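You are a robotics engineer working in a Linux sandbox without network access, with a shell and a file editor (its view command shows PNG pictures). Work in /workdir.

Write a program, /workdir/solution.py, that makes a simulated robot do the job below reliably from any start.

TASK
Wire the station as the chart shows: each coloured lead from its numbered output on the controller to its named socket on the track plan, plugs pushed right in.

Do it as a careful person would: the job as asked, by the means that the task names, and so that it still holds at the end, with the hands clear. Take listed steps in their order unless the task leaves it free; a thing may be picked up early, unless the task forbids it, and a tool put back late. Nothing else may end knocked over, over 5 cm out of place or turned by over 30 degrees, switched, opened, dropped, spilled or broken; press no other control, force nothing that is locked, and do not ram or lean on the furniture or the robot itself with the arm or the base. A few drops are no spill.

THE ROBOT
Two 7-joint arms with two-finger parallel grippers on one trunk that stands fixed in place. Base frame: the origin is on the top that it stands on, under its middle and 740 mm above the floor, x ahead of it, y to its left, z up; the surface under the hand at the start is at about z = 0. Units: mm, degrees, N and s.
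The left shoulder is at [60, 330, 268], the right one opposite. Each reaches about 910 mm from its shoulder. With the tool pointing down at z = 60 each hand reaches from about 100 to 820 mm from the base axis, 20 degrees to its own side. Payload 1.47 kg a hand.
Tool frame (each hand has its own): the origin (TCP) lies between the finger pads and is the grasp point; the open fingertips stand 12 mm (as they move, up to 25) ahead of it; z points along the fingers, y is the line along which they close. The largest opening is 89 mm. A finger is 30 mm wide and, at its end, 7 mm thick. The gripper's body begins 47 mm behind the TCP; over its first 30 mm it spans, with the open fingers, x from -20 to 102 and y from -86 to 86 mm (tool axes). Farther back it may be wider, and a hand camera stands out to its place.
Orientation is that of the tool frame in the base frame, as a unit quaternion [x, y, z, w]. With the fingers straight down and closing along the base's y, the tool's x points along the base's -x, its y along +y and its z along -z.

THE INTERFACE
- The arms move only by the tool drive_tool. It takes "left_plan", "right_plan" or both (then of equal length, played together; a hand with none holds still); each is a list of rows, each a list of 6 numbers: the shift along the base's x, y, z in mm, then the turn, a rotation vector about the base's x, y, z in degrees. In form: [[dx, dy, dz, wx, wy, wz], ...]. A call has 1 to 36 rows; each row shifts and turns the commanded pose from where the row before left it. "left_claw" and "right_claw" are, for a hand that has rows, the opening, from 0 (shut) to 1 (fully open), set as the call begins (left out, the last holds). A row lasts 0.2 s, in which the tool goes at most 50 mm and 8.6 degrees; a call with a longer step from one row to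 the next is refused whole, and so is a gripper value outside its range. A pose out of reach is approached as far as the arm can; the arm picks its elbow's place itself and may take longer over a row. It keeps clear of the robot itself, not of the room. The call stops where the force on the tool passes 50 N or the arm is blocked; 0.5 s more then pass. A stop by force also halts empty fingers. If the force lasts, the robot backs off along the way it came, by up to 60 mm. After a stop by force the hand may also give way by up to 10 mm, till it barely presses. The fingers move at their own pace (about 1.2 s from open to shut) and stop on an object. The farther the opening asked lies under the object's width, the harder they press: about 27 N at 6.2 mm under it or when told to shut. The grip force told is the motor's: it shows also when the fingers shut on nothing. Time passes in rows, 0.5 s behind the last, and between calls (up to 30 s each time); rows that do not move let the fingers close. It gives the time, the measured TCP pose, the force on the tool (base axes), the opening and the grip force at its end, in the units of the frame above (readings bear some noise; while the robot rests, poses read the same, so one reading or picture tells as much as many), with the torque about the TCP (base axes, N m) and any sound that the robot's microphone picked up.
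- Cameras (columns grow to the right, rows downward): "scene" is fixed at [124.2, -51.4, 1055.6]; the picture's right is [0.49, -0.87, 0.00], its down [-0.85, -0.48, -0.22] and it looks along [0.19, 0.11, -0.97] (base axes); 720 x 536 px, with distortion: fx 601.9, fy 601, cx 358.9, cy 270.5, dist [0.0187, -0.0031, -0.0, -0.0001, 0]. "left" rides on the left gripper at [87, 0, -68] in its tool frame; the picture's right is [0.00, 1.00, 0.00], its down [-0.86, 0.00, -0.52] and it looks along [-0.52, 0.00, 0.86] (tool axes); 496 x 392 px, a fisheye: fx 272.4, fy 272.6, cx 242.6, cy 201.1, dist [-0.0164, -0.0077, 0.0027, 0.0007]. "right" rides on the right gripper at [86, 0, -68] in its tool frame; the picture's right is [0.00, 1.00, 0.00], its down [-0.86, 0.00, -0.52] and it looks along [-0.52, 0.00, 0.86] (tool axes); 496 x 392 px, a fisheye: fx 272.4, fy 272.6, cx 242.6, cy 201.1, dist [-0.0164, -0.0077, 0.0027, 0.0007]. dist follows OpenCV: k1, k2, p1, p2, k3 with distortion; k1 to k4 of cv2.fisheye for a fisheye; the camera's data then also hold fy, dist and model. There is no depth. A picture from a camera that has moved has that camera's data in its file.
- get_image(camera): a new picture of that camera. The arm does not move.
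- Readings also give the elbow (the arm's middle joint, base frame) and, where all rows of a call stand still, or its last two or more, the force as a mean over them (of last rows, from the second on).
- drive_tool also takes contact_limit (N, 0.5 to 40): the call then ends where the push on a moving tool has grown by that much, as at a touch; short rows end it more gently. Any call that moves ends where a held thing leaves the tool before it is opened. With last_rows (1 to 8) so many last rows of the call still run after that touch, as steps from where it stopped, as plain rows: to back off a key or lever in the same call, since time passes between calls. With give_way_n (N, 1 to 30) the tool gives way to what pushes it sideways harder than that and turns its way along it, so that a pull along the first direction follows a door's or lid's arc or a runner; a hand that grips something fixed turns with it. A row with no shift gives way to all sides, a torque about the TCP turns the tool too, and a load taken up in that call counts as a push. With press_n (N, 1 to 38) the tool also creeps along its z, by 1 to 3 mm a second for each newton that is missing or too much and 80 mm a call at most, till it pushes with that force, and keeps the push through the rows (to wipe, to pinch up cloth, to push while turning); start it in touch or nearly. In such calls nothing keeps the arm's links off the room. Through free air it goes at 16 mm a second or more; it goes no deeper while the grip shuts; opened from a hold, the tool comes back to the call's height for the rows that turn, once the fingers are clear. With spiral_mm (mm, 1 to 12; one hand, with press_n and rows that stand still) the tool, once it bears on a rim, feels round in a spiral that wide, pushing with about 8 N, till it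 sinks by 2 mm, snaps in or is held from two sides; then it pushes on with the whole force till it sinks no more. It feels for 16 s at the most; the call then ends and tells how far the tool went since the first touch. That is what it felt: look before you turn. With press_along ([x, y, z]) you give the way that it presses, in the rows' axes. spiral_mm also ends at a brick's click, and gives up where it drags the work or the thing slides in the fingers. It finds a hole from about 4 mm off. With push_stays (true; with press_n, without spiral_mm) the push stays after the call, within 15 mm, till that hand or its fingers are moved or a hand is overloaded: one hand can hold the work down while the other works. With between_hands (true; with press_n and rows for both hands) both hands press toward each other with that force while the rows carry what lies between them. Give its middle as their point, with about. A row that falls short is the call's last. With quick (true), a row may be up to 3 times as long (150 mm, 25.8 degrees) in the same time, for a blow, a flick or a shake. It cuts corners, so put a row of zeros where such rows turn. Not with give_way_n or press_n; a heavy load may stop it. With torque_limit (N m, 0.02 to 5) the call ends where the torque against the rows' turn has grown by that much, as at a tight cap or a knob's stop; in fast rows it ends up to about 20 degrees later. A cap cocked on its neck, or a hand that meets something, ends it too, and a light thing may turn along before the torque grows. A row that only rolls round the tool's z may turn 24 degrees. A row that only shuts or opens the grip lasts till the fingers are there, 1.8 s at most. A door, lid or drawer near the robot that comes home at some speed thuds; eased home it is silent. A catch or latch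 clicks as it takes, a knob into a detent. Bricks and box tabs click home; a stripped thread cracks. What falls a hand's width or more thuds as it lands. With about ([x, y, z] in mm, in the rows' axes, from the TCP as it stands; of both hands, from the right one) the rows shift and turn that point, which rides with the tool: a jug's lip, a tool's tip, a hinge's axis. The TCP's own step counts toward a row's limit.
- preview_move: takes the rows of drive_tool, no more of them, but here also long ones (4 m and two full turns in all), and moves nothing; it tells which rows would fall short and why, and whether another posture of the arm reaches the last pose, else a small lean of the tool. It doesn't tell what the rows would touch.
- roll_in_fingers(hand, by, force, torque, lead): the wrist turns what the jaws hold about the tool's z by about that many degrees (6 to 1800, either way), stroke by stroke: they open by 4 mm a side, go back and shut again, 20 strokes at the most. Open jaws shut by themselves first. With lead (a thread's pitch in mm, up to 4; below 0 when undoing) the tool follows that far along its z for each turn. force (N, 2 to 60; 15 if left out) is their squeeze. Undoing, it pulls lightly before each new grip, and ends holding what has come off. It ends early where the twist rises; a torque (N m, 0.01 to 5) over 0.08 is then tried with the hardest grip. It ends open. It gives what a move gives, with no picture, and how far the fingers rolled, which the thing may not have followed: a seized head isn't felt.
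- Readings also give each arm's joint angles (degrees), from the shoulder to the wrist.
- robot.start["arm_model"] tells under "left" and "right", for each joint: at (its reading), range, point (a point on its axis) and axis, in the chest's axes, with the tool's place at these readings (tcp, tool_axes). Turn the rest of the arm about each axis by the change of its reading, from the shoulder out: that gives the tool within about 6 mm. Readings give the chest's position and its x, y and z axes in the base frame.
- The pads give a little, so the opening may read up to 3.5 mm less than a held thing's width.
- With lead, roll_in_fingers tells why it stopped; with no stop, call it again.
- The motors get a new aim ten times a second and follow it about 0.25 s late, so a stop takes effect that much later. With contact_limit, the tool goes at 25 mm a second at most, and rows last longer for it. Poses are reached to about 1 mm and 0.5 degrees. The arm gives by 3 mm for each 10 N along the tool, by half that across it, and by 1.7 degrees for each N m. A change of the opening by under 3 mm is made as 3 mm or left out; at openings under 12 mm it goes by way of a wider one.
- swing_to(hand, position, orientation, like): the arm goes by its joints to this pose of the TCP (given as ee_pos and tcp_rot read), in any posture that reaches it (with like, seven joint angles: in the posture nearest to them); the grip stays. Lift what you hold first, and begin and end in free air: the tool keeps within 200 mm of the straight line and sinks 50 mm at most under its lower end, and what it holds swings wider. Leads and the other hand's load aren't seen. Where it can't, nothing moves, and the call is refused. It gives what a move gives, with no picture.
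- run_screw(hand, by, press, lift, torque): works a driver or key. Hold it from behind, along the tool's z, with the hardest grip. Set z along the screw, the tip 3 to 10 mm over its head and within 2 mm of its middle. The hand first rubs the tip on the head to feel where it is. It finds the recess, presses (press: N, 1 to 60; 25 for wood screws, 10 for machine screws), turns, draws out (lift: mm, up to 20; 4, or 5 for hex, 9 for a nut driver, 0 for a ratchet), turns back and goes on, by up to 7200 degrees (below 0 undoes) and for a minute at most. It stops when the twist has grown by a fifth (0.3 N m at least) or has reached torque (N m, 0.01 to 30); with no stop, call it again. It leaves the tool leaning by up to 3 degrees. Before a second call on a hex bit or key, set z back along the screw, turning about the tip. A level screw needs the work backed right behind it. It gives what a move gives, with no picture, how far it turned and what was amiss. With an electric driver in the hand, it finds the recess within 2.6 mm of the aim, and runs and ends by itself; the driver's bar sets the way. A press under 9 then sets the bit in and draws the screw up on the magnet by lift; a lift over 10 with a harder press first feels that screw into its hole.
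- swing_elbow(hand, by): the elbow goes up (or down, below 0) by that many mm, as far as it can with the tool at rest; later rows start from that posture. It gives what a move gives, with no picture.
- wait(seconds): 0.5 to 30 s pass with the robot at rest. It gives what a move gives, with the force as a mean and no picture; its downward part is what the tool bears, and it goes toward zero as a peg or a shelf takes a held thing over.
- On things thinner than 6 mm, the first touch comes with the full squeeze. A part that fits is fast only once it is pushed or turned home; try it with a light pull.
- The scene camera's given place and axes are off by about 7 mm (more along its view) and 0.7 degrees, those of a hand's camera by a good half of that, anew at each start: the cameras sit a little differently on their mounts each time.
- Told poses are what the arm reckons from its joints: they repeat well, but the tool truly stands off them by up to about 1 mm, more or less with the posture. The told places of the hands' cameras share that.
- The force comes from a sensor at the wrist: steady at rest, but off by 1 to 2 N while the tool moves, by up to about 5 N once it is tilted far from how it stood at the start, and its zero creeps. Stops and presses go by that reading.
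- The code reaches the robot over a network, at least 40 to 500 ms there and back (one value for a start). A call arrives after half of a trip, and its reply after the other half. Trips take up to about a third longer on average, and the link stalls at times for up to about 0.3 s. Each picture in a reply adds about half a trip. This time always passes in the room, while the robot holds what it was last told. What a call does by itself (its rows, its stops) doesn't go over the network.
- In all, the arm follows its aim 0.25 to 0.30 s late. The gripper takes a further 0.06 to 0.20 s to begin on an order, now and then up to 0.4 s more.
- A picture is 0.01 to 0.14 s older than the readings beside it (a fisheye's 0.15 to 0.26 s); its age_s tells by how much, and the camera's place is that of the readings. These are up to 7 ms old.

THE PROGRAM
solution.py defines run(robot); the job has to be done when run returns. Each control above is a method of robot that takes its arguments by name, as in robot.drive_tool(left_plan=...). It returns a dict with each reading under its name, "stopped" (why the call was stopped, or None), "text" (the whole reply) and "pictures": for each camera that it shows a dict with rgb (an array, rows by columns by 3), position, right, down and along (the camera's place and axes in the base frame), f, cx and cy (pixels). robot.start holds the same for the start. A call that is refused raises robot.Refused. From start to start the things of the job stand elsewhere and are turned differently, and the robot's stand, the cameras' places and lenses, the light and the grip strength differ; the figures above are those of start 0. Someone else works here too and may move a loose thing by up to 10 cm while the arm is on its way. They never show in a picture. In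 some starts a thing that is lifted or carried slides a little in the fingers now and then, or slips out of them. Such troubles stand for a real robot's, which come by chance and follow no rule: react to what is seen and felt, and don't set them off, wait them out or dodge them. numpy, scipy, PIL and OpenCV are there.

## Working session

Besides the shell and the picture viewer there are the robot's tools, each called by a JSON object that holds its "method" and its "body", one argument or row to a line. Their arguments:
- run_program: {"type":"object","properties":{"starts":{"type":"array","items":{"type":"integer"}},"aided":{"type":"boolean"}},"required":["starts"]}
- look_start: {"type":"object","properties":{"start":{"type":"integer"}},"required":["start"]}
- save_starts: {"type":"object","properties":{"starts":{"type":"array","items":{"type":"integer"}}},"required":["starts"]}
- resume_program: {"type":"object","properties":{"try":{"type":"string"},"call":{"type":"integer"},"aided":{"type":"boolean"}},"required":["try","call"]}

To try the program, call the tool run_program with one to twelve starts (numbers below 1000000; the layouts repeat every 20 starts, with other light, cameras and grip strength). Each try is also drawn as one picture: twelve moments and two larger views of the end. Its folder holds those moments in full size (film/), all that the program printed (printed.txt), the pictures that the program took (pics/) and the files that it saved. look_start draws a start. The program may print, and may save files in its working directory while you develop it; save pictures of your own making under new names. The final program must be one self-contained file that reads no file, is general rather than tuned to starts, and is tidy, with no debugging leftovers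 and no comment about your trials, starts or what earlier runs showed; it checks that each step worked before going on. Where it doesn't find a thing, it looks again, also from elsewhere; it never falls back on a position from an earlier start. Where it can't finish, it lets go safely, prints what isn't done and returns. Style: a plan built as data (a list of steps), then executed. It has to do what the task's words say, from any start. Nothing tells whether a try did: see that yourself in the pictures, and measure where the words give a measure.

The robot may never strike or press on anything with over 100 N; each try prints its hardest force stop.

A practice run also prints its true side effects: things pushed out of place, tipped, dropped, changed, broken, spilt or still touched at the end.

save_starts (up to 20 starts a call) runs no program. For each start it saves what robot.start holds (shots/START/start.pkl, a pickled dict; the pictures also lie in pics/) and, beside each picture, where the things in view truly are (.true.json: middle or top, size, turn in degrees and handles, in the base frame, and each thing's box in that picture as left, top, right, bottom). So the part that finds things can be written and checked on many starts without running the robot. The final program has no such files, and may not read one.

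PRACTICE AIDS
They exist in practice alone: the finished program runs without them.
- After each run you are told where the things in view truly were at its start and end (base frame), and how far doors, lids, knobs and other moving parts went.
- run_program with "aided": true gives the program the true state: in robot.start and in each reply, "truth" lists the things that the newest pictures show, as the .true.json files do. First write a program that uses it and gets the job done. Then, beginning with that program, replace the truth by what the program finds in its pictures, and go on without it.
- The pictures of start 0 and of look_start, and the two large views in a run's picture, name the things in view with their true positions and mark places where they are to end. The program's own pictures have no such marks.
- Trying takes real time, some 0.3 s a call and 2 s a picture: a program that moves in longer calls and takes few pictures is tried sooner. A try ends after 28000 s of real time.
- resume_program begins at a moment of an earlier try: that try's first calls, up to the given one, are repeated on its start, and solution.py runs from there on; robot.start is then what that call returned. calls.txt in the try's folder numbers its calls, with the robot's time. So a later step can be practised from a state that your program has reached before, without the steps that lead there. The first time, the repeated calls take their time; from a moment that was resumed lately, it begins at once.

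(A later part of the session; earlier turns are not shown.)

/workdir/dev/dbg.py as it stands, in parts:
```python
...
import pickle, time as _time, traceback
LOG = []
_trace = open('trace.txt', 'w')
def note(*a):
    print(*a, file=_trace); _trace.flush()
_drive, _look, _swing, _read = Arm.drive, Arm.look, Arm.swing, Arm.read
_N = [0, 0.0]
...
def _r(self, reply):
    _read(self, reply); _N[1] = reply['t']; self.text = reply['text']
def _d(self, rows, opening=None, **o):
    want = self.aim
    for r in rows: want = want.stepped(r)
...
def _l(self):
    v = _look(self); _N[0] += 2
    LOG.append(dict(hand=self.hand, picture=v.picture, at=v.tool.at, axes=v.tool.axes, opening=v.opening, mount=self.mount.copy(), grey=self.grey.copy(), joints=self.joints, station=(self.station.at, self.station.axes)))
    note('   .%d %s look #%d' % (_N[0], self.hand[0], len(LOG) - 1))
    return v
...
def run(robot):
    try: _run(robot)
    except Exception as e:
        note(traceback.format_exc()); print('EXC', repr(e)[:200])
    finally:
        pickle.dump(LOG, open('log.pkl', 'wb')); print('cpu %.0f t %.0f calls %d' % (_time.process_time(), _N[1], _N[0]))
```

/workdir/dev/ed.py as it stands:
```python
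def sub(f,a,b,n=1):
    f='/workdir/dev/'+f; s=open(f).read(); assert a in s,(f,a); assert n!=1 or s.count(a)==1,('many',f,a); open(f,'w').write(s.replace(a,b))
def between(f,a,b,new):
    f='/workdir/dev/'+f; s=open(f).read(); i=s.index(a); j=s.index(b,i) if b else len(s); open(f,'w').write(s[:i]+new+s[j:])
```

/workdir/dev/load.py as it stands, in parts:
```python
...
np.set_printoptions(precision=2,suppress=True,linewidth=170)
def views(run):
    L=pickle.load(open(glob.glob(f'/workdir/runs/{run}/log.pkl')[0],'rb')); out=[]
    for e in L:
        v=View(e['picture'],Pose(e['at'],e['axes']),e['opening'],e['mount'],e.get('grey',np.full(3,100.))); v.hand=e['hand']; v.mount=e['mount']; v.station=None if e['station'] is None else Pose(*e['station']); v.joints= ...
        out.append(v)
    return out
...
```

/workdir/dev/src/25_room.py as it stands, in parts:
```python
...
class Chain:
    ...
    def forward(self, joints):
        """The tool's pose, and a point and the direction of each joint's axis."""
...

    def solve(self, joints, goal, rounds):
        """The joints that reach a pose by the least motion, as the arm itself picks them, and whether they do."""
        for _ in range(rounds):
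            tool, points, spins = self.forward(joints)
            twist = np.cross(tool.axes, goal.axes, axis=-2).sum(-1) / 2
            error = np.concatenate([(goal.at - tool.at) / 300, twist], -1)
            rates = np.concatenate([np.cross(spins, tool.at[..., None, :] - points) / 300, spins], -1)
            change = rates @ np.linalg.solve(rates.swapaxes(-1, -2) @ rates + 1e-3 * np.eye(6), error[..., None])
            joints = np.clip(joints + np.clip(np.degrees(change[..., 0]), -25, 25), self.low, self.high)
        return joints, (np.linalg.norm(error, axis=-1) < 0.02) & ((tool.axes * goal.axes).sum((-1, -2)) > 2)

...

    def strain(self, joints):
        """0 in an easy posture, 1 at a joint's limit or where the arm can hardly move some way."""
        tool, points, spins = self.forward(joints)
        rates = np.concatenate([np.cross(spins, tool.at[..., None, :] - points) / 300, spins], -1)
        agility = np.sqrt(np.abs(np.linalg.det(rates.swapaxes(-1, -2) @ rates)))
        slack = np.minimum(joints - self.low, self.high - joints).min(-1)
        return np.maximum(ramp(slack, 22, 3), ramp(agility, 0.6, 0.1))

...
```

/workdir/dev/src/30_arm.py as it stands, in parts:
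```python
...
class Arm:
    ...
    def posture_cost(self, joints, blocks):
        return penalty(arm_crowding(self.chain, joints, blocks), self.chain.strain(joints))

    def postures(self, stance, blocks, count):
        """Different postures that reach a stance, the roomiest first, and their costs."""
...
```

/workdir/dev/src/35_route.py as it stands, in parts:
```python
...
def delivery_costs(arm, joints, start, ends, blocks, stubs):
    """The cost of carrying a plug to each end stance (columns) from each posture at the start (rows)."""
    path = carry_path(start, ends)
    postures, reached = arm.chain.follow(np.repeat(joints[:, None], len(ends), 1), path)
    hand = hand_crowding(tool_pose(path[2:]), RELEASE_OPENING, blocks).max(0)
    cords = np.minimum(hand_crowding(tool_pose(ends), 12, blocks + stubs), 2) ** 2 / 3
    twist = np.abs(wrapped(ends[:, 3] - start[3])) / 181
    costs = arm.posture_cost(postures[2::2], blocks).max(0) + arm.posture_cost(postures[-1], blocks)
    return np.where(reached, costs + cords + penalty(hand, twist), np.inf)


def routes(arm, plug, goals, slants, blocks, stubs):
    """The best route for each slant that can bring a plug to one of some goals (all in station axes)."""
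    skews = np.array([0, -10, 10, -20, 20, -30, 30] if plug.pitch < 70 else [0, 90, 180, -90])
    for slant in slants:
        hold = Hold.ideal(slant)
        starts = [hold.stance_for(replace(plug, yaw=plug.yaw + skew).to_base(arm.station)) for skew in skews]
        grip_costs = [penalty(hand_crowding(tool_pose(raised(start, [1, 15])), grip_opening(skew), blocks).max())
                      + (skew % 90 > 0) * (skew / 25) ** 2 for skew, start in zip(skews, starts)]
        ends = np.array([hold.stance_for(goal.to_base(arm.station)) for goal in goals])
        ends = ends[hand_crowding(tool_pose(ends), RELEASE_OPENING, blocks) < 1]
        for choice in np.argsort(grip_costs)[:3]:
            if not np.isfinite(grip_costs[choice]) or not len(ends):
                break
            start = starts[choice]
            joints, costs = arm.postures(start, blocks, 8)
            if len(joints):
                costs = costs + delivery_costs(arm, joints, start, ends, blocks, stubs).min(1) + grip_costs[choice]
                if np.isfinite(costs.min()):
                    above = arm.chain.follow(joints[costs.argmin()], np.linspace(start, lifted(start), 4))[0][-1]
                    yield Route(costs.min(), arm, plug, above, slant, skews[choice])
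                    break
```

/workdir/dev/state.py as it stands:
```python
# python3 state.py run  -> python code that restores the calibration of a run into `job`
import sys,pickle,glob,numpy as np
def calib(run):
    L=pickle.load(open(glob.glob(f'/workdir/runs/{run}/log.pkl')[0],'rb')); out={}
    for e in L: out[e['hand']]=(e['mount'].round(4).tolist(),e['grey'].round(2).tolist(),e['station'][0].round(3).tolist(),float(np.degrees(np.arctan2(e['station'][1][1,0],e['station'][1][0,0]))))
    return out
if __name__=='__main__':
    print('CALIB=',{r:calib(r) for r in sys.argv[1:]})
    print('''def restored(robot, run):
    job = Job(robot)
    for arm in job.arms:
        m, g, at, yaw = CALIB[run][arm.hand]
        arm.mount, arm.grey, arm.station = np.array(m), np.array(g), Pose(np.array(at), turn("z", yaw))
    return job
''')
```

```bash
cd /workdir/dev; python3 - <<'EOF'
from ed import *
sub('src/25_room.py','''    def solve(self, joints, goal, rounds):''','''    def rates(self, joints):
        """The tool's pose, and for each joint how fast it shifts (in 300 mm) and turns the tool."""
        tool, points, spins = self.forward(joints)
        return tool, np.concatenate([np.cross(spins, tool.at[..., None, :] - points) / 300, spins], -1)

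    def solve(self, joints, goal, rounds):''')
sub('src/25_room.py','''            tool, points, spins = self.forward(joints)
            twist =''','''            tool, rates = self.rates(joints)
            twist =''')
sub('src/25_room.py','''            rates = np.concatenate([np.cross(spins, tool.at[..., None, :] - points) / 300, spins], -1)
            change''','''            change''')
sub('src/25_room.py','''        tool, points, spins = self.forward(joints)
        rates = np.concatenate([np.cross(spins, tool.at[..., None, :] - points) / 300, spins], -1)
        agility''','''        rates = self.rates(joints)[1]
        agility''')
sub('src/25_room.py','''    def strain(self''','''    def swayed(self, joints):
        """Postures with the elbow a little to one side, then to the other, as the arm may come to stand."""
        sway = 11 * np.linalg.svd(self.rates(joints)[1])[0][..., -1]
        return np.vstack([joints + sway, joints - sway])

    def strain(self''')
sub('src/35_route.py','''                costs = costs + delivery_costs(arm, joints, start, ends, blocks, stubs).min(1) + grip_costs[choice]
''','''                deliveries = delivery_costs(arm, arm.chain.swayed(joints), start, ends, blocks, stubs)
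                costs = costs + np.maximum(*np.split(deliveries, 2)).min(1) + grip_costs[choice]
''')
sub('src/35_route.py','''arm.posture_cost(postures[2::2], blocks).max(0) + arm.posture_cost(postures[-1], blocks)''','''arm.posture_cost(postures, blocks)''')
sub('src/35_route.py','''    return np.where(reached, costs + cords''','''    return np.where(reached, costs.max(0) + costs[-1] + cords''')
EOF
export OMP_NUM_THREADS=1; (python3 dry.py 0 1 2 3 4 5 6 7 8 9 > /tmp/d1.txt 2>&1 &) ; python3 dry.py 10 11 12 13 14 15 16 17 18 19 | grep -v wired; sleep 15; grep -v wired /tmp/d1.txt
```

```text
10 21s  re:r0.2/-75 re:r0.0/-30 gr:r0.1/-45 gr:r0.1/-45 bl:r0.1/-0 bl:r0.2/-60 pu:r0.2/-45 pu:r0.1/-45 wh:l0.1/15 wh:l0.1/-60 ye:r0.1/-15 ye:r0.0/-15 or:l0.1/15 or:l0.2/-15
11 22s  re:r0.2/-2 re:r0.0/-17 gr:r0.1/-47 gr:r0.1/-32 bl:r0.1/-2 bl:l0.1/-2 pu:r0.4/-47 pu:r0.1/-62 wh:l0.1/13 wh:l0.0/-2 ye:r0.2/-2 ye:r0.0/-17 or:l0.1/13 or:l0.2/-17
12 21s  re:l0.2/-0 re:r0.1/-15 gr:r0.1/-45 gr:l0.1/15 bl:l0.2/45 bl:l0.1/-60 pu:l0.1/-0 pu:r0.2/-45 wh:l0.2/30 wh:l0.0/-0 ye:r0.1/-15 ye:r0.0/0 or:l0.1/-0 or:l0.2/-0
13 20s  re:l0.2/1 re:l0.1/46 gr:r0.1/-44 gr:l0.1/16 bl:l0.3/61 bl:l0.1/-59 pu:l0.1/1 pu:r0.1/-44 wh:l0.2/31 wh:l0.0/1 ye:r0.1/-14 ye:r0.0/1 or:l0.1/16 or:l0.2/1
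14 18s  re:r0.1/-0 re:r0.1/-45 gr:r0.1/-45 gr:r0.2/-75 bl:r0.1/-15 bl:l0.1/-0 pu:r0.8/-75 pu:r0.2/-45 wh:l0.0/15 wh:l0.0/0 ye:r0.0/-15 ye:r0.0/-15 or:l0.0/15 or:l0.2/-15
15 17s  re:l0.2/-2 re:r0.1/-2 gr:r0.1/-47 gr:r0.1/-17 bl:r0.1/-2 bl:l0.2/-2 pu:r0.4/-47 pu:r0.1/-62 wh:l0.1/-2 wh:l0.0/-2 ye:r0.1/-32 ye:r0.0/-17 or:l0.1/13 or:l0.2/-17
16 17s  re:l0.2/2 re:r0.1/2 gr:r0.1/-43 gr:r0.1/-13 bl:r0.1/2 bl:l0.3/-58 pu:r0.4/-58 pu:r0.1/-58 wh:l0.1/2 wh:l0.0/2 ye:r0.1/17 ye:r0.0/2 or:l0.1/17 or:l0.2/-13
17 18s  re:l0.2/18 re:r0.0/3 gr:l0.3/78 gr:l0.0/18 bl:l0.4/78 bl:l0.1/3 pu:l0.0/3 pu:l0.1/18 wh:l0.2/33 wh:l0.2/48 ye:l0.1/3 ye:r0.4/18 or:l0.2/18 or:l0.3/-12
18 21s  re:r0.2/-5 re:r0.0/-20 gr:r0.1/-50 gr:r0.1/-35 bl:r0.1/-5 bl:l0.2/-5 pu:r0.3/-50 pu:r0.1/-65 wh:l0.2/10 wh:l0.1/-5 ye:r0.1/-20 ye:r0.0/-5 or:l0.1/-5 or:l0.1/-5
19 22s  re:l0.2/-2 re:r0.0/-17 gr:r0.1/-47 gr:l0.1/13 bl:r0.2/-2 bl:l0.3/-62 pu:l0.1/13 pu:r0.1/-47 wh:l0.3/28 wh:l0.1/-2 ye:r0.1/-17 ye:r0.0/-2 or:l0.1/-2 or:l0.2/13
0 22s  re:r0.2/-2 re:r0.0/-32 gr:r0.1/-47 gr:r0.1/-32 bl:r0.1/-2 bl:l0.2/-2 pu:r0.4/-47 pu:r0.1/-62 wh:l0.1/13 wh:l0.2/-77 ye:r0.1/-32 ye:r0.0/-17 or:l0.1/13 or:l0.2/-17
1 23s  re:l0.2/-1 re:l0.1/14 gr:r0.1/-46 gr:r0.1/-16 bl:r0.3/-1 bl:l0.2/-61 pu:l0.1/-1 pu:r0.2/-46 wh:l0.2/-1 wh:l0.1/-61 ye:r0.1/-16 ye:r0.0/-1 or:l0.2/-16 or:l0.2/-1
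2 22s  re:l0.2/-1 re:r0.1/-31 gr:r0.1/-46 gr:r0.1/-31 bl:r0.1/-1 bl:l0.2/-1 pu:r0.4/-46 pu:r0.1/-61 wh:l0.1/14 wh:l0.2/-61 ye:r0.1/-31 ye:r0.1/-16 or:l0.1/14 or:l0.2/-16
3 19s  re:l0.2/14 re:l0.1/59 gr:r0.2/-16 gr:l0.2/44 bl:l0.6/59 bl:l0.1/74 pu:l0.1/14 pu:l0.1/14 wh:l0.4/-1 wh:l0.1/-1 ye:l0.1/-1 ye:r0.1/-1 or:l0.2/14 or:l0.5/29
4 18s  re:l0.2/4 re:r0.2/-11 gr:r0.1/-41 gr:r0.1/-26 bl:r0.1/4 bl:l0.2/4 pu:r0.4/-56 pu:r0.1/-56 wh:l0.1/4 wh:l0.0/4 ye:r0.1/19 ye:r0.0/4 or:l0.1/19 or:l0.1/-11
5 16s  re:l0.2/-2 re:l0.1/43 gr:r0.1/-47 gr:l0.1/13 bl:l0.2/43 bl:l0.1/-62 pu:l0.1/13 pu:r0.1/-47 wh:l0.4/28 wh:l0.1/43 ye:r0.1/-17 ye:r0.0/-2 or:l0.1/-2 or:l0.2/-2
6 17s  re:r0.1/-17 re:l0.1/28 gr:l0.2/73 gr:l0.0/13 bl:l0.2/58 bl:l0.3/73 pu:l0.0/-2 pu:l0.1/28 wh:l0.0/13 wh:l0.1/43 ye:r0.1/-17 ye:r0.0/-2 or:l0.2/-2 or:l0.2/-17
7 20s  re:l0.2/30 re:l0.2/75 gr:r0.2/-15 gr:l0.2/45 bl:l0.8/60 bl:l0.1/-0 pu:l0.1/30 pu:l0.1/15 wh:l0.8/-15 wh:l0.0/-0 ye:r0.0/-0 ye:r0.0/0 or:l0.1/15 or:l0.9/90
8 21s  re:l0.2/15 re:l0.1/30 gr:l0.2/75 gr:l0.0/30 bl:l0.3/60 bl:l0.1/-0 pu:l0.1/15 pu:l0.1/15 wh:l0.1/15 wh:l0.1/-0 ye:r0.0/-15 ye:r0.0/-0 or:l0.2/-15 or:l0.2/15
9 22s  re:r0.1/-2 re:r0.0/-32 gr:r0.1/-47 gr:r0.1/-47 bl:r0.1/-2 bl:r0.2/-2 pu:r0.4/-47 pu:r0.1/-47 wh:l0.1/28 wh:l0.1/-62 ye:r0.1/-17 ye:r0.0/-17 or:l0.1/13 or:l0.2/-17
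```

```bash
cd /workdir/dev; python3 - <<'EOF'
from ed import *
sub('dbg.py','LOG = []\n',"LOG = []\n_log = open('log.pkl', 'wb')\nLIMIT = 1900\n")
sub('dbg.py',"    LOG.append(dict(hand=self.hand,","    LOG.append(0); pickle.dump(dict(hand=self.hand,")
sub('dbg.py',"station=(self.station.at, self.station.axes)))","station=(self.station.at, self.station.axes)), _log); _log.flush()")
sub('dbg.py',"pickle.dump(LOG, open('log.pkl', 'wb')); ","")
sub('dbg.py',"self.text = reply['text']\n","self.text = reply['text']\n    if _N[1] > LIMIT: raise RuntimeError('practice time limit')\n")
sub('load.py',"def views(run):\n    L=pickle.load(open(glob.glob(f'/workdir/runs/{run}/log.pkl')[0],'rb')); out=[]","""def entries(run):
    f=open(glob.glob(f'/workdir/runs/{run}/log.pkl')[0],'rb'); L=[]
    while True:
        try: e=pickle.load(f)
        except Exception: return L
        L+=e if isinstance(e,list) else [e]
def views(run):
    L=entries(run); out=[]""")
sub('state.py',"L=pickle.load(open(glob.glob(f'/workdir/runs/{run}/log.pkl')[0],'rb')); out={}","from load import entries\n    L=entries(run); out={}")
EOF
./build.sh; cat dbg.py; df -h /workdir | tail -1; free -m
```

```text
1305 ../solution.py
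# ---- development logging
import pickle, time as _time, traceback
LOG = []
_log = open('log.pkl', 'wb')
LIMIT = 1900
_trace = open('trace.txt', 'w')
def note(*a):
    print(*a, file=_trace); _trace.flush()
_drive, _look, _swing, _read = Arm.drive, Arm.look, Arm.swing, Arm.read
_N = [0, 0.0]
def _fmt(v): return ' '.join('%.1f' % x for x in v)
def _r(self, reply):
    _read(self, reply); _N[1] = reply['t']; self.text = reply['text']
    if _N[1] > LIMIT: raise RuntimeError('practice time limit')
def _d(self, rows, opening=None, **o):
    want = self.aim
    for r in rows: want = want.stepped(r)
    s = _drive(self, rows, opening, **o); _N[0] += -(-len(rows) // 36)
    e = want.step_to(self.pose)
    note('   .%d t%.0f %s n=%d %s at %s err %s/%.1f F %s op %.1f J %s %s' % (_N[0], _N[1], self.hand[0], len(rows), {k: v for k, v in o.items() if k != 'press_along'} or '', _fmt(self.pose.at), _fmt(e[:3]), np.linalg.norm(e[3:]), _fmt(self.force), self.opening, self.joints.round().astype(int).tolist(), (s or '')[:90]))
    if 'heard' in self.text.lower() and 'snap' not in self.text or 'fell short' in (s or '') or 'left the' in (s or ''): note('      text:', ' '.join(l for l in self.text.split('\n') if not l.startswith(('left_', 'right_', 'chest', 't:')))[:500])
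    return s
def _l(self):
    v = _look(self); _N[0] += 2
    LOG.append(0); pickle.dump(dict(hand=self.hand, picture=v.picture, at=v.tool.at, axes=v.tool.axes, opening=v.opening, mount=self.mount.copy(), grey=self.grey.copy(), joints=self.joints, station=(self.station.at, self.station.axes)), _log); _log.flush()
    note('   .%d %s look #%d' % (_N[0], self.hand[0], len(LOG) - 1))
    return v
def _s(self, joints):
    _swing(self, joints); _N[0] += 1
    note('   .%d t%.0f %s swing at %s J %s off %.1f %s' % (_N[0], _N[1], self.hand[0], _fmt(self.pose.at), self.joints.round().astype(int).tolist(), np.abs(joints - self.joints).max(), self.stopped or ''))
Arm.drive, Arm.look, Arm.swing, Arm.read = _d, _l, _s, _r
def peek(arm): arm.look()
_run = run
def run(robot):
    try: _run(robot)
    except Exception as e:
        note(traceback.format_exc()); print('EXC', repr(e)[:200])
    finally:
        print('cpu %.0f t %.0f calls %d' % (_time.process_time(), _N[1], _N[0]))
/dev/vda        252G  2.0G   80G   3% /
               total        used        free      shared  buff/cache   available
Mem:            3984         330        3550          13         324        3653
Swap:              0           0           0
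```

{"method": "run_program", "body": {
  "starts": [20,21,23,24,26,27,28,33,34,37,38,39]
}}

```text
start 20: the program ran to its end; ended at 1398 s after 791 calls; force stops 0; side effects: none; picture: runs/016_start20/film.png
truly, at the start (base frame, mm): red lead middle [347.0, -247.0, 14.0]; red plug middle [237.0, -226.0, 18.0], turned 88.0 degrees; red plug middle [236.0, -259.0, 18.0], turned 88.0 degrees; blue lead middle [366.0, 230.0, 14.0]; blue plug middle [257.0, 250.0, 18.0], turned 88.0 degrees; blue plug middle [255.0, 217.0, 18.0], turned 88.0 degrees; yellow lead middle [341.0, -388.0, 14.0]; yellow plug middle [232.0, -366.0, 18.0], turned 88.0 degrees; yellow plug middle [231.0, -399.0, 18.0], turned 88.0 degrees; green lead middle [363.0, 162.0, 14.0]; green plug middle [254.0, 183.0, 18.0], turned 88.0 degrees; green plug middle [253.0, 150.0, 18.0], turned 88.0 degrees; white lead middle [369.0, 296.0, 14.0]; white plug middle [259.0, 317.0, 18.0], turned 88.0 degrees; white plug middle [258.0, 284.0, 18.0], turned 88.0 degrees; purple lead middle [344.0, -318.0, 14.0]
truly, at the end (base frame, mm): red lead middle [288.0, -75.0, 71.0]; red plug middle [364.0, -43.0, 51.0], turned 12.0 degrees; red plug middle [253.0, 3.0, 61.0], turned 116.0 degrees; blue lead middle [363.0, 33.0, 72.0]; blue plug middle [404.0, -40.0, 51.0], turned 28.0 degrees; blue plug middle [256.0, 87.0, 62.0], turned 86.0 degrees; yellow lead middle [329.0, -79.0, 90.0]; yellow plug middle [428.0, -130.0, 51.0], turned 87.0 degrees; yellow plug middle [254.0, 45.0, 61.0], turned 72.0 degrees; green lead middle [324.0, 3.0, 67.0]; green plug middle [249.0, -80.0, 61.0], turned -31.0 degrees; green plug middle [367.0, 42.0, 51.0], turned 44.0 degrees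; white lead middle [348.0, -65.0, 74.0]; white plug middle [360.0, -128.0, 51.0], turned 13.0 degrees; white plug middle [251.0, -39.0, 61.0], turned 102.0 degrees; purple lead middle [335.0, -128.0, 71.0]
The station is wired.
cpu 55 t 1398 calls 791

start 21: the program ran to its end; ended at 1015 s after 591 calls; force stops 0; side effects: none; picture: runs/016_start21/film.png
truly, at the start (base frame, mm): red lead middle [362.0, -194.0, 14.0]; red plug middle [252.0, -174.0, 18.0], turned 89.0 degrees; red plug middle [252.0, -207.0, 18.0], turned 89.0 degrees; blue lead middle [373.0, 284.0, 14.0]; blue plug middle [264.0, 302.0, 18.0], turned 89.0 degrees; blue plug middle [263.0, 269.0, 18.0], turned 89.0 degrees; yellow lead middle [359.0, -334.0, 14.0]; yellow plug middle [249.0, -314.0, 18.0], turned 89.0 degrees; yellow plug middle [248.0, -347.0, 18.0], turned 89.0 degrees; green lead middle [372.0, 216.0, 14.0]; green plug middle [262.0, 235.0, 18.0], turned 89.0 degrees; green plug middle [261.0, 202.0, 18.0], turned 89.0 degrees; white lead middle [375.0, 350.0, 14.0]; white plug middle [265.0, 369.0, 18.0], turned 89.0 degrees; white plug middle [265.0, 336.0, 18.0], turned 89.0 degrees; purple lead middle [361.0, -264.0, 14.0]
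truly, at the end (base frame, mm): red lead middle [310.0, -19.0, 69.0]; red plug middle [376.0, 12.0, 52.0], turned 11.0 degrees; red plug middle [264.0, 56.0, 61.0], turned 119.0 degrees; blue lead middle [374.0, 87.0, 70.0]; blue plug middle [416.0, 15.0, 51.0], turned 28.0 degrees; blue plug middle [266.0, 140.0, 61.0], turned 133.0 degrees; yellow lead middle [339.0, -21.0, 96.0]; yellow plug middle [442.0, -75.0, 52.0], turned 58.0 degrees; yellow plug middle [265.0, 98.0, 62.0], turned 119.0 degrees; green lead middle [324.0, 58.0, 58.0]; green plug middle [262.0, -28.0, 61.0], turned -31.0 degrees; green plug middle [378.0, 96.0, 52.0], turned 44.0 degrees; white lead middle [358.0, -20.0, 79.0]; white plug middle [373.0, -74.0, 51.0], turned 14.0 degrees; white plug middle [263.0, 14.0, 62.0], turned 88.0 degrees; purple lead middle [356.0, -70.0, 79.0]
The station is wired.
cpu 42 t 1014 calls 591

start 23: the program ran to its end; ended at 1901 s after 1079 calls; force stops 0; side effects: none; picture: runs/016_start23/film.png
truly, at the start (base frame, mm): red lead middle [309.0, -141.0, 14.0]; red plug middle [199.0, -122.0, 18.0], turned 89.0 degrees; red plug middle [198.0, -155.0, 18.0], turned 89.0 degrees; blue lead middle [317.0, 336.0, 14.0]; blue plug middle [208.0, 355.0, 18.0], turned 89.0 degrees; blue plug middle [207.0, 322.0, 18.0], turned 89.0 degrees; yellow lead middle [306.0, -281.0, 14.0]; yellow plug middle [196.0, -262.0, 18.0], turned 89.0 degrees; yellow plug middle [196.0, -295.0, 18.0], turned 89.0 degrees; green lead middle [316.0, 269.0, 14.0]; green plug middle [206.0, 288.0, 18.0], turned 89.0 degrees; green plug middle [206.0, 255.0, 18.0], turned 89.0 degrees; white lead middle [319.0, 403.0, 14.0]; white plug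 middle [209.0, 422.0, 18.0], turned 89.0 degrees; white plug middle [208.0, 389.0, 18.0], turned 89.0 degrees; purple lead middle [308.0, -211.0, 14.0]
truly, at the end (base frame, mm): red lead middle [266.0, 38.0, 53.0]; red plug middle [321.0, 64.0, 52.0], turned 92.0 degrees; red plug middle [209.0, 108.0, 62.0], turned 146.0 degrees; blue lead middle [319.0, 150.0, 73.0]; blue plug middle [361.0, 68.0, 51.0], turned 89.0 degrees; blue plug middle [210.0, 192.0, 61.0], turned 160.0 degrees; yellow lead middle [316.0, -214.0, 15.0]; yellow plug middle [201.0, -201.0, 20.0], turned 102.0 degrees; yellow plug middle [215.0, -257.0, 18.0], turned 97.0 degrees; green lead middle [242.0, 125.0, 84.0]; green plug middle [207.0, 24.0, 61.0], turned 59.0 degrees; green plug middle [323.0, 149.0, 51.0], turned 165.0 degrees; white lead middle [300.0, 51.0, 80.0]; white plug middle [320.0, -21.0, 51.0], turned 14.0 degrees; white plug middle [208.0, 66.0, 61.0], turned 14.0 degrees; purple lead middle [285.0, -51.0, 61.0]
EXC RuntimeError('practice time limit')
cpu 57 t 1901 calls 1078

start 24: the program ran to its end; ended at 1044 s after 613 calls; force stops 0; side effects: none; picture: runs/016_start24/film.png
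truly, at the start (base frame, mm): red lead middle [384.0, -239.0, 14.0]; red plug middle [273.0, -229.0, 18.0], turned 94.0 degrees; red plug middle [275.0, -262.0, 18.0], turned 94.0 degrees; blue lead middle [355.0, 238.0, 14.0]; blue plug middle [244.0, 247.0, 18.0], turned 94.0 degrees; blue plug middle [246.0, 214.0, 18.0], turned 94.0 degrees; yellow lead middle [393.0, -379.0, 14.0]; yellow plug middle [282.0, -369.0, 18.0], turned 94.0 degrees; yellow plug middle [284.0, -402.0, 18.0], turned 94.0 degrees; green lead middle [359.0, 170.0, 14.0]; green plug middle [248.0, 180.0, 18.0], turned 94.0 degrees; green plug middle [250.0, 147.0, 18.0], turned 94.0 degrees; white lead middle [351.0, 304.0, 14.0]; white plug middle [240.0, 314.0, 18.0], turned 94.0 degrees; white plug middle [242.0, 281.0, 18.0], turned 94.0 degrees; purple lead middle [389.0, -309.0, 14.0]
truly, at the end (base frame, mm): red lead middle [316.0, -72.0, 70.0]; red plug middle [380.0, -33.0, 52.0], turned 17.0 degrees; red plug middle [265.0, 1.0, 61.0], turned 123.0 degrees; blue lead middle [371.0, 46.0, 73.0]; blue plug middle [420.0, -26.0, 51.0], turned 33.0 degrees; blue plug middle [260.0, 85.0, 61.0], turned 108.0 degrees; yellow lead middle [353.0, -72.0, 91.0]; yellow plug middle [453.0, -114.0, 51.0], turned 91.0 degrees; yellow plug middle [262.0, 43.0, 61.0], turned 124.0 degrees; green lead middle [326.0, 12.0, 59.0]; green plug middle [270.0, -82.0, 61.0], turned -26.0 degrees; green plug middle [375.0, 51.0, 52.0], turned 48.0 degrees; white lead middle [364.0, -48.0, 97.0]; white plug middle [384.0, -116.0, 57.0], turned 28.0 degrees; white plug middle [268.0, -41.0, 61.0], turned 93.0 degrees; purple lead middle [364.0, -120.0, 71.0]
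The station is wired.
cpu 42 t 1044 calls 613

start 26: the program ran to its end; ended at 1129 s after 594 calls; force stops 0; side effects: none; picture: runs/016_start26/film.png
truly, at the start (base frame, mm): red lead middle [369.0, -146.0, 14.0]; red plug middle [259.0, -126.0, 18.0], turned 88.0 degrees; red plug middle [258.0, -159.0, 18.0], turned 88.0 degrees; blue lead middle [387.0, 330.0, 14.0]; blue plug middle [278.0, 351.0, 18.0], turned 88.0 degrees; blue plug middle [277.0, 318.0, 18.0], turned 88.0 degrees; yellow lead middle [363.0, -287.0, 14.0]; yellow plug middle [254.0, -266.0, 18.0], turned 88.0 degrees; yellow plug middle [253.0, -299.0, 18.0], turned 88.0 degrees; green lead middle [385.0, 263.0, 14.0]; green plug middle [275.0, 284.0, 18.0], turned 88.0 degrees; green plug middle [274.0, 251.0, 18.0], turned 88.0 degrees; white lead middle [390.0, 397.0, 14.0]; white plug middle [281.0, 418.0, 18.0], turned 88.0 degrees; white plug middle [279.0, 385.0, 18.0], turned 88.0 degrees; purple lead middle [366.0, -217.0, 14.0]
truly, at the end (base frame, mm): red lead middle [326.0, 41.0, 56.0]; red plug middle [385.0, 58.0, 52.0], turned 70.0 degrees; red plug middle [274.0, 104.0, 62.0], turned 133.0 degrees; blue lead middle [385.0, 150.0, 76.0]; blue plug middle [426.0, 61.0, 51.0], turned 88.0 degrees; blue plug middle [278.0, 188.0, 61.0], turned 147.0 degrees; yellow lead middle [352.0, 28.0, 91.0]; yellow plug middle [450.0, -30.0, 51.0], turned 72.0 degrees; yellow plug middle [276.0, 146.0, 61.0], turned 118.0 degrees; green lead middle [305.0, 125.0, 79.0]; green plug middle [271.0, 21.0, 61.0], turned 88.0 degrees; green plug middle [389.0, 143.0, 51.0], turned 165.0 degrees; white lead middle [368.0, 37.0, 78.0]; white plug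 middle [382.0, -27.0, 51.0], turned -16.0 degrees; white plug middle [273.0, 62.0, 61.0], turned 103.0 degrees; purple lead middle [354.0, -17.0, 74.0]
The station is wired.
cpu 45 t 1129 calls 594

start 27: the program ran to its end; ended at 1901 s after 1273 calls; force stops 0; side effects: none; picture: runs/016_start27/film.png
truly, at the start (base frame, mm): red lead middle [288.0, -150.0, 14.0]; red plug middle [178.0, -134.0, 18.0], turned 90.0 degrees; red plug middle [178.0, -166.0, 18.0], turned 90.0 degrees; blue lead middle [288.0, 327.0, 14.0]; blue plug middle [178.0, 343.0, 18.0], turned 90.0 degrees; blue plug middle [178.0, 311.0, 18.0], turned 90.0 degrees; yellow lead middle [289.0, -290.0, 14.0]; yellow plug middle [178.0, -274.0, 18.0], turned 90.0 degrees; yellow plug middle [178.0, -306.0, 18.0], turned 90.0 degrees; green lead middle [288.0, 260.0, 14.0]; green plug middle [178.0, 276.0, 18.0], turned 90.0 degrees; green plug middle [178.0, 243.0, 18.0], turned 90.0 degrees; white lead middle [288.0, 394.0, 14.0]; white plug middle [178.0, 410.0, 18.0], turned 90.0 degrees; white plug middle [178.0, 377.0, 18.0], turned 90.0 degrees; purple lead middle [289.0, -220.0, 14.0]
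truly, at the end (base frame, mm): red lead middle [255.0, 30.0, 65.0]; red plug middle [297.0, 55.0, 51.0], turned 164.0 degrees; red plug middle [184.0, 97.0, 61.0], turned 164.0 degrees; blue lead middle [280.0, 103.0, 71.0]; blue plug middle [337.0, 60.0, 51.0], turned 28.0 degrees; blue plug middle [184.0, 181.0, 61.0], turned 148.0 degrees; yellow lead middle [276.0, 33.0, 83.0]; yellow plug middle [367.0, -29.0, 53.0], turned 89.0 degrees; yellow plug middle [184.0, 139.0, 61.0], turned 179.0 degrees; green lead middle [276.0, 37.0, 38.0]; green plug middle [241.0, 193.0, 19.0], turned -14.0 degrees; green plug middle [252.0, -125.0, 23.0], turned 161.0 degrees; white lead middle [268.0, 28.0, 77.0]; white plug middle [238.0, -78.0, 26.0], turned 113.0 degrees; white plug middle [184.0, 55.0, 61.0], turned 87.0 degrees; purple lead middle [292.0, -47.0, 67.0]
EXC RuntimeError('practice time limit')
cpu 91 t 1901 calls 1272

start 28: the program ran to its end; ended at 1163 s after 586 calls; force stops 0; side effects: none; picture: runs/016_start28/film.png
truly, at the start (base frame, mm): red lead middle [358.0, -139.0, 14.0]; red plug middle [248.0, -121.0, 18.0], turned 90.0 degrees; red plug middle [248.0, -154.0, 18.0], turned 90.0 degrees; blue lead middle [361.0, 339.0, 14.0]; blue plug middle [251.0, 356.0, 18.0], turned 90.0 degrees; blue plug middle [251.0, 323.0, 18.0], turned 90.0 degrees; yellow lead middle [357.0, -279.0, 14.0]; yellow plug middle [247.0, -261.0, 18.0], turned 90.0 degrees; yellow plug middle [247.0, -294.0, 18.0], turned 90.0 degrees; green lead middle [361.0, 271.0, 14.0]; green plug middle [251.0, 289.0, 18.0], turned 90.0 degrees; green plug middle [251.0, 256.0, 18.0], turned 90.0 degrees; white lead middle [362.0, 405.0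, 14.0]; white plug middle [252.0, 423.0, 18.0], turned 90.0 degrees; white plug middle [251.0, 390.0, 18.0], turned 90.0 degrees; purple lead middle [358.0, -209.0, 14.0]
truly, at the end (base frame, mm): red lead middle [306.0, 47.0, 62.0]; red plug middle [368.0, 66.0, 52.0], turned 103.0 degrees; red plug middle [256.0, 109.0, 62.0], turned 134.0 degrees; blue lead middle [365.0, 156.0, 76.0]; blue plug middle [408.0, 71.0, 52.0], turned 90.0 degrees; blue plug middle [256.0, 193.0, 61.0], turned 149.0 degrees; yellow lead middle [336.0, 34.0, 92.0]; yellow plug middle [436.0, -19.0, 51.0], turned 74.0 degrees; yellow plug middle [256.0, 151.0, 62.0], turned 120.0 degrees; green lead middle [279.0, 129.0, 72.0]; green plug middle [255.0, 25.0, 61.0], turned 120.0 degrees; green plug middle [369.0, 151.0, 52.0], turned 166.0 degrees; white lead middle [351.0, 47.0, 84.0]; white plug middle [367.0, -19.0, 51.0], turned 15.0 degrees; white plug middle [255.0, 67.0, 62.0], turned 119.0 degrees; purple lead middle [338.0, -9.0, 74.0]
The station is wired.
cpu 44 t 1163 calls 586

start 33: the program ran to its end; ended at 1353 s after 721 calls; force stops 0; side effects: none; picture: runs/016_start33/film.png
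truly, at the start (base frame, mm): red lead middle [322.0, -197.0, 14.0]; red plug middle [212.0, -182.0, 18.0], turned 91.0 degrees; red plug middle [212.0, -215.0, 18.0], turned 91.0 degrees; blue lead middle [316.0, 280.0, 14.0]; blue plug middle [206.0, 295.0, 18.0], turned 91.0 degrees; blue plug middle [206.0, 262.0, 18.0], turned 91.0 degrees; yellow lead middle [324.0, -338.0, 14.0]; yellow plug middle [214.0, -322.0, 18.0], turned 91.0 degrees; yellow plug middle [214.0, -355.0, 18.0], turned 91.0 degrees; green lead middle [317.0, 212.0, 14.0]; green plug middle [207.0, 228.0, 18.0], turned 91.0 degrees; green plug middle [207.0, 195.0, 18.0], turned 91.0 degrees; white lead middle [315.0, 346.0, 14.0]; white plug middle [205.0, 362.0, 18.0], turned 91.0 degrees; white plug middle [205.0, 329.0, 18.0], turned 91.0 degrees; purple lead middle [323.0, -268.0, 14.0]
truly, at the end (base frame, mm): red lead middle [278.0, -25.0, 66.0]; red plug middle [328.0, 8.0, 51.0], turned 90.0 degrees; red plug middle [215.0, 48.0, 61.0], turned 135.0 degrees; blue lead middle [324.0, 86.0, 69.0]; blue plug middle [368.0, 13.0, 51.0], turned 31.0 degrees; blue plug middle [214.0, 132.0, 62.0], turned 135.0 degrees; yellow lead middle [292.0, -28.0, 96.0]; yellow plug middle [397.0, -76.0, 51.0], turned 75.0 degrees; yellow plug middle [214.0, 90.0, 61.0], turned 90.0 degrees; green lead middle [281.0, 50.0, 64.0]; green plug middle [216.0, -36.0, 61.0], turned -44.0 degrees; green plug middle [327.0, 92.0, 51.0], turned 46.0 degrees; white lead middle [311.0, -9.0, 79.0]; white plug middle [329.0, -77.0, 51.0], turned 16.0 degrees; white plug middle [215.0, 6.0, 61.0], turned 121.0 degrees; purple lead middle [299.0, -67.0, 79.0]
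The station is wired.
cpu 52 t 1353 calls 721

start 34: the program ran to its end; ended at 1570 s after 792 calls; force stops 0; side effects: none; picture: runs/016_start34/film.png
truly, at the start (base frame, mm): red lead middle [288.0, -250.0, 14.0]; red plug middle [178.0, -233.0, 18.0], turned 90.0 degrees; red plug middle [178.0, -266.0, 18.0], turned 90.0 degrees; blue lead middle [288.0, 227.0, 14.0]; blue plug middle [178.0, 244.0, 18.0], turned 90.0 degrees; blue plug middle [178.0, 211.0, 18.0], turned 90.0 degrees; yellow lead middle [289.0, -390.0, 14.0]; yellow plug middle [178.0, -373.0, 18.0], turned 90.0 degrees; yellow plug middle [178.0, -406.0, 18.0], turned 90.0 degrees; green lead middle [288.0, 160.0, 14.0]; green plug middle [178.0, 177.0, 18.0], turned 90.0 degrees; green plug middle [178.0, 144.0, 18.0], turned 90.0 degrees; white lead middle [288.0, 294.0, 14.0]; white plug middle [178.0, 311.0, 18.0], turned 90.0 degrees; white plug middle [178.0, 278.0, 18.0], turned 90.0 degrees; purple lead middle [289.0, -320.0, 14.0]
truly, at the end (base frame, mm): red lead middle [308.0, -141.0, 49.0]; red plug middle [297.0, -45.0, 52.0], turned 89.0 degrees; red plug middle [187.0, -206.0, 30.0], turned 115.0 degrees; blue lead middle [291.0, 28.0, 71.0]; blue plug middle [337.0, -40.0, 51.0], turned 30.0 degrees; blue plug middle [184.0, 81.0, 61.0], turned 74.0 degrees; yellow lead middle [266.0, -77.0, 85.0]; yellow plug middle [367.0, -129.0, 53.0], turned 74.0 degrees; yellow plug middle [184.0, 39.0, 61.0], turned 150.0 degrees; green lead middle [247.0, 0.0, 58.0]; green plug middle [184.0, -87.0, 61.0], turned -73.0 degrees; green plug middle [297.0, 40.0, 51.0], turned 46.0 degrees; white lead middle [280.0, -61.0, 87.0]; white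 plug middle [297.0, -130.0, 51.0], turned 15.0 degrees; white plug middle [184.0, -45.0, 61.0], turned 105.0 degrees; purple lead middle [284.0, -203.0, 67.0]
Not done: plug the red lead into output 3
cpu 53 t 1570 calls 812

start 37: the program ran to its end; ended at 1912 s after 1128 calls; force stops 0; side effects: none; picture: runs/016_start37/film.png
truly, at the start (base frame, mm): red lead middle [392.0, -87.0, 14.0]; red plug middle [281.0, -76.0, 18.0], turned 93.0 degrees; red plug middle [283.0, -109.0, 18.0], turned 93.0 degrees; blue lead middle [368.0, 390.0, 14.0]; blue plug middle [258.0, 400.0, 18.0], turned 93.0 degrees; blue plug middle [259.0, 367.0, 18.0], turned 93.0 degrees; yellow lead middle [399.0, -227.0, 14.0]; yellow plug middle [288.0, -216.0, 18.0], turned 93.0 degrees; yellow plug middle [290.0, -249.0, 18.0], turned 93.0 degrees; green lead middle [372.0, 322.0, 14.0]; green plug middle [261.0, 334.0, 18.0], turned 93.0 degrees; green plug middle [263.0, 301.0, 18.0], turned 93.0 degrees; white lead middle [365.0, 456.0, 14.0]; white plug middle [254.0, 467.0, 18.0], turned 93.0 degrees; white plug middle [256.0, 434.0, 18.0], turned 93.0 degrees; purple lead middle [396.0, -157.0, 14.0]
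truly, at the end (base frame, mm): red lead middle [363.0, 90.0, 64.0]; red plug middle [391.0, 118.0, 52.0], turned 154.0 degrees; red plug middle [274.0, 173.0, 66.0], turned 79.0 degrees; blue lead middle [384.0, 196.0, 70.0]; blue plug middle [430.0, 125.0, 51.0], turned 48.0 degrees; yellow lead middle [382.0, 156.0, 62.0]; yellow plug middle [414.0, 7.0, 44.0], turned 7.0 degrees; green lead middle [300.0, 177.0, 74.0]; green plug middle [280.0, 71.0, 61.0], turned 108.0 degrees; green plug middle [386.0, 203.0, 51.0], turned 170.0 degrees; white lead middle [340.0, 32.0, 65.0]; white plug middle [395.0, 33.0, 51.0], turned 18.0 degrees; white plug middle [278.0, 112.0, 61.0], turned 122.0 degrees; purple lead middle [396.0, -153.0, 14.0]; purple plug middle [285.0, -146.0, 18.0], turned 94.0 degrees; purple plug middle [287.0, -172.0, 18.0], turned 101.0 degrees
EXC RuntimeError('practice time limit')
cpu 106 t 1912 calls 1126

start 38: the program ran to its end; ended at 1264 s after 594 calls; force stops 0; side effects: none; picture: runs/016_start38/film.png
truly, at the start (base frame, mm): red lead middle [340.0, -244.0, 14.0]; red plug middle [231.0, -217.0, 18.0], turned 85.0 degrees; red plug middle [228.0, -250.0, 18.0], turned 85.0 degrees; blue lead middle [383.0, 232.0, 14.0]; blue plug middle [275.0, 258.0, 18.0], turned 85.0 degrees; blue plug middle [272.0, 225.0, 18.0], turned 85.0 degrees; yellow lead middle [327.0, -384.0, 14.0]; yellow plug middle [219.0, -357.0, 18.0], turned 85.0 degrees; yellow plug middle [216.0, -389.0, 18.0], turned 85.0 degrees; green lead middle [377.0, 165.0, 14.0]; green plug middle [269.0, 191.0, 18.0], turned 85.0 degrees; green plug middle [266.0, 158.0, 18.0], turned 85.0 degrees; white lead middle [389.0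, 298.0, 14.0]; white plug middle [281.0, 325.0, 18.0], turned 85.0 degrees; white plug middle [278.0, 292.0, 18.0], turned 85.0 degrees; purple lead middle [333.0, -314.0, 14.0]
truly, at the end (base frame, mm): red lead middle [309.0, -63.0, 60.0]; red plug middle [367.0, -40.0, 51.0], turned 68.0 degrees; red plug middle [258.0, 12.0, 61.0], turned 129.0 degrees; blue lead middle [368.0, 33.0, 83.0]; blue plug middle [407.0, -39.0, 51.0], turned 25.0 degrees; blue plug middle [266.0, 95.0, 61.0], turned 83.0 degrees; yellow lead middle [337.0, -71.0, 87.0]; yellow plug middle [427.0, -131.0, 51.0], turned 84.0 degrees; yellow plug middle [262.0, 54.0, 61.0], turned 114.0 degrees; green lead middle [327.0, 9.0, 67.0]; green plug middle [251.0, -72.0, 61.0], turned -35.0 degrees; green plug middle [375.0, 44.0, 51.0], turned 39.0 degrees; white lead middle [351.0, -62.0, 74.0]; white plug middle [359.0, -125.0, 51.0], turned 10.0 degrees; white plug middle [255.0, -30.0, 61.0], turned 114.0 degrees; purple lead middle [347.0, -129.0, 76.0]
The station is wired.
cpu 43 t 1264 calls 594

start 39: the program ran to its end; ended at 1145 s after 653 calls; force stops 0; side effects: none; picture: runs/016_start39/film.png
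truly, at the start (base frame, mm): red lead middle [316.0, -201.0, 14.0]; red plug middle [207.0, -182.0, 18.0], turned 88.0 degrees; red plug middle [206.0, -215.0, 18.0], turned 88.0 degrees; blue lead middle [329.0, 276.0, 14.0]; blue plug middle [220.0, 295.0, 18.0], turned 88.0 degrees; blue plug middle [219.0, 262.0, 18.0], turned 88.0 degrees; yellow lead middle [313.0, -342.0, 14.0]; yellow plug middle [203.0, -322.0, 18.0], turned 88.0 degrees; yellow plug middle [202.0, -355.0, 18.0], turned 88.0 degrees; green lead middle [327.0, 209.0, 14.0]; green plug middle [218.0, 228.0, 18.0], turned 88.0 degrees; green plug middle [217.0, 195.0, 18.0], turned 88.0 degrees; white lead middle [331.0, 343.0, 14.0]; white plug middle [222.0, 362.0, 18.0], turned 88.0 degrees; white plug middle [221.0, 329.0, 18.0], turned 88.0 degrees; purple lead middle [315.0, -272.0, 14.0]
truly, at the end (base frame, mm): red lead middle [260.0, -28.0, 71.0]; red plug middle [331.0, 4.0, 52.0], turned 11.0 degrees; red plug middle [219.0, 48.0, 61.0], turned 133.0 degrees; blue lead middle [328.0, 78.0, 70.0]; blue plug middle [371.0, 7.0, 51.0], turned 28.0 degrees; blue plug middle [221.0, 132.0, 61.0], turned 88.0 degrees; yellow lead middle [295.0, -31.0, 90.0]; yellow plug middle [396.0, -83.0, 51.0], turned 73.0 degrees; yellow plug middle [220.0, 90.0, 61.0], turned 88.0 degrees; green lead middle [288.0, 47.0, 69.0]; green plug middle [217.0, -35.0, 61.0], turned -46.0 degrees; green plug middle [333.0, 88.0, 51.0], turned 43.0 degrees; white lead middle [315.0, -17.0, 74.0]; white plug middle [328.0, -81.0, 51.0], turned 13.0 degrees; white plug middle [218.0, 6.0, 61.0], turned 118.0 degrees; purple lead middle [304.0, -81.0, 72.0]
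The station is wired.
cpu 45 t 1144 calls 653
```

```bash
cd /workdir/dev
cat > sm.py <<'EOF'
# one line per run: troubles per step
import sys,glob,re
for f in sorted(glob.glob(f'/workdir/runs/{sys.argv[1]}/trace.txt')):
    s=''; 
    for l in open(f):
        l=l.rstrip()
        if l.startswith('=='): w=l.split(); s+=' '+w[1][:2]+w[-1][:3]
        elif l.startswith('TROUBLE') and '(holding)' not in l:
            k=[c for t,c in (('no longer','M'),('met something','F'),('did not close','C'),('lost or held','L'),('not go in','N'),('no way to carry','W'),('no hand can','H'),('no loose','S'),('stopped on','B'),('no free way','P'),('viewpoint','V'),('refuses','R')) if t in l]
            s+='!'+(k[0] if k else '['+l[8:50]+']')
        elif l.startswith('  hop') and '(0, 0)' not in l: s+='+'
    print(f.split('/')[-2][9:],s)
EOF
python3 sm.py '016*'
```

```text
20  reMAI re3 grWES gr5 bl1 blLOO pu7 puSIG wh4 whEAS!S whEAS!S whEAS yeYAR ye2 orLAM or6+++++
21  grWES gr5 reMAI re3 bl1 blLOO pu7 puSIG wh4 whEAS yeYAR ye2 orLAM or6+
23  reMAI++ re3++++++ grWES gr5 bl1+ blLOO++++ pu7++++++!N pu7++++++!N pu7!M pu7++++++ puSIG++++++ wh4++++++!N wh4!L wh4!L wh4 whEAS+ yeYAR++++++!N yeYAR
24  grWES+ gr5 reMAI re3 bl1 blLOO pu7 puSIG wh4 whEAS yeYAR+ ye2 orLAM or6+
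26  grWES gr5 reMAI re3 bl1 blLOO pu7 puSIG wh4 whEAS yeYAR ye2 orLAM or6
27  grWES+!N grWES!M grWES!H grWES!H grWES!H grWES!H gr5!H gr5!H gr5!H gr5!H gr5!H gr5!H reMAI!M reMAI re3!M re3 bl1+++ blLOO!M blLOO+++ pu7!M pu7!M pu7 puSIG!M puSIG!M puSIG!M puSIG!M puSIG wh4 whEAS!M whEAS!M whEAS!M whEAS!M whEAS!M whEAS+++++!N yeYAR ye2!M ye2!M ye2 orLAM+++++ or6!M or6++++++!N or6 reMAI
28  reMAI re3 grWES gr5 bl1 blLOO pu7 puSIG wh4 whEAS yeYAR ye2 orLAM or6
33  reMAI re3 grWES gr5 bl1!L bl1!L bl1!L bl1!L bl1++ blLOO pu7 puSIG wh4 whEAS yeYAR ye2 orLAM or6
34  reMAI re3!L re3!L re3++++++!N re3!H re3!H re3!H grWES gr5 bl1 blLOO pu7 puSIG!R puSIG wh4 whEAS yeYAR ye2 orLAM or6 re3!H re3!H re3!H re3!H re3!H re3!H
37  reMAI!H reMAI!M reMAI!M reMAI!M reMAI!M reMAI!M re3!M re3!M re3!M re3!F re3!M re3!F grWES gr5 bl1 blLOO pu7!M pu7!M pu7!M pu7!B pu7!M pu7!M puSIG!M puSIG!M puSIG!M puSIG!B puSIG!M puSIG!M wh4 whEAS yeYAR!M yeYAR!M yeYAR!H yeYAR!F yeYAR!M yeYAR++++++!N ye2 orLAM or6 reMAI!M reMAI!M reMAI!M reMAI!F reMAI re3
38  reMAI re3 grWES gr5 bl1 blLOO pu7 puSIG wh4 whEAS yeYAR ye2 orLAM or6
39  reMAI re3 grWES gr5 bl1 blLOO pu7!L pu7!L pu7 puSIG wh4 whEAS yeYAR ye2 orLAM or6
```

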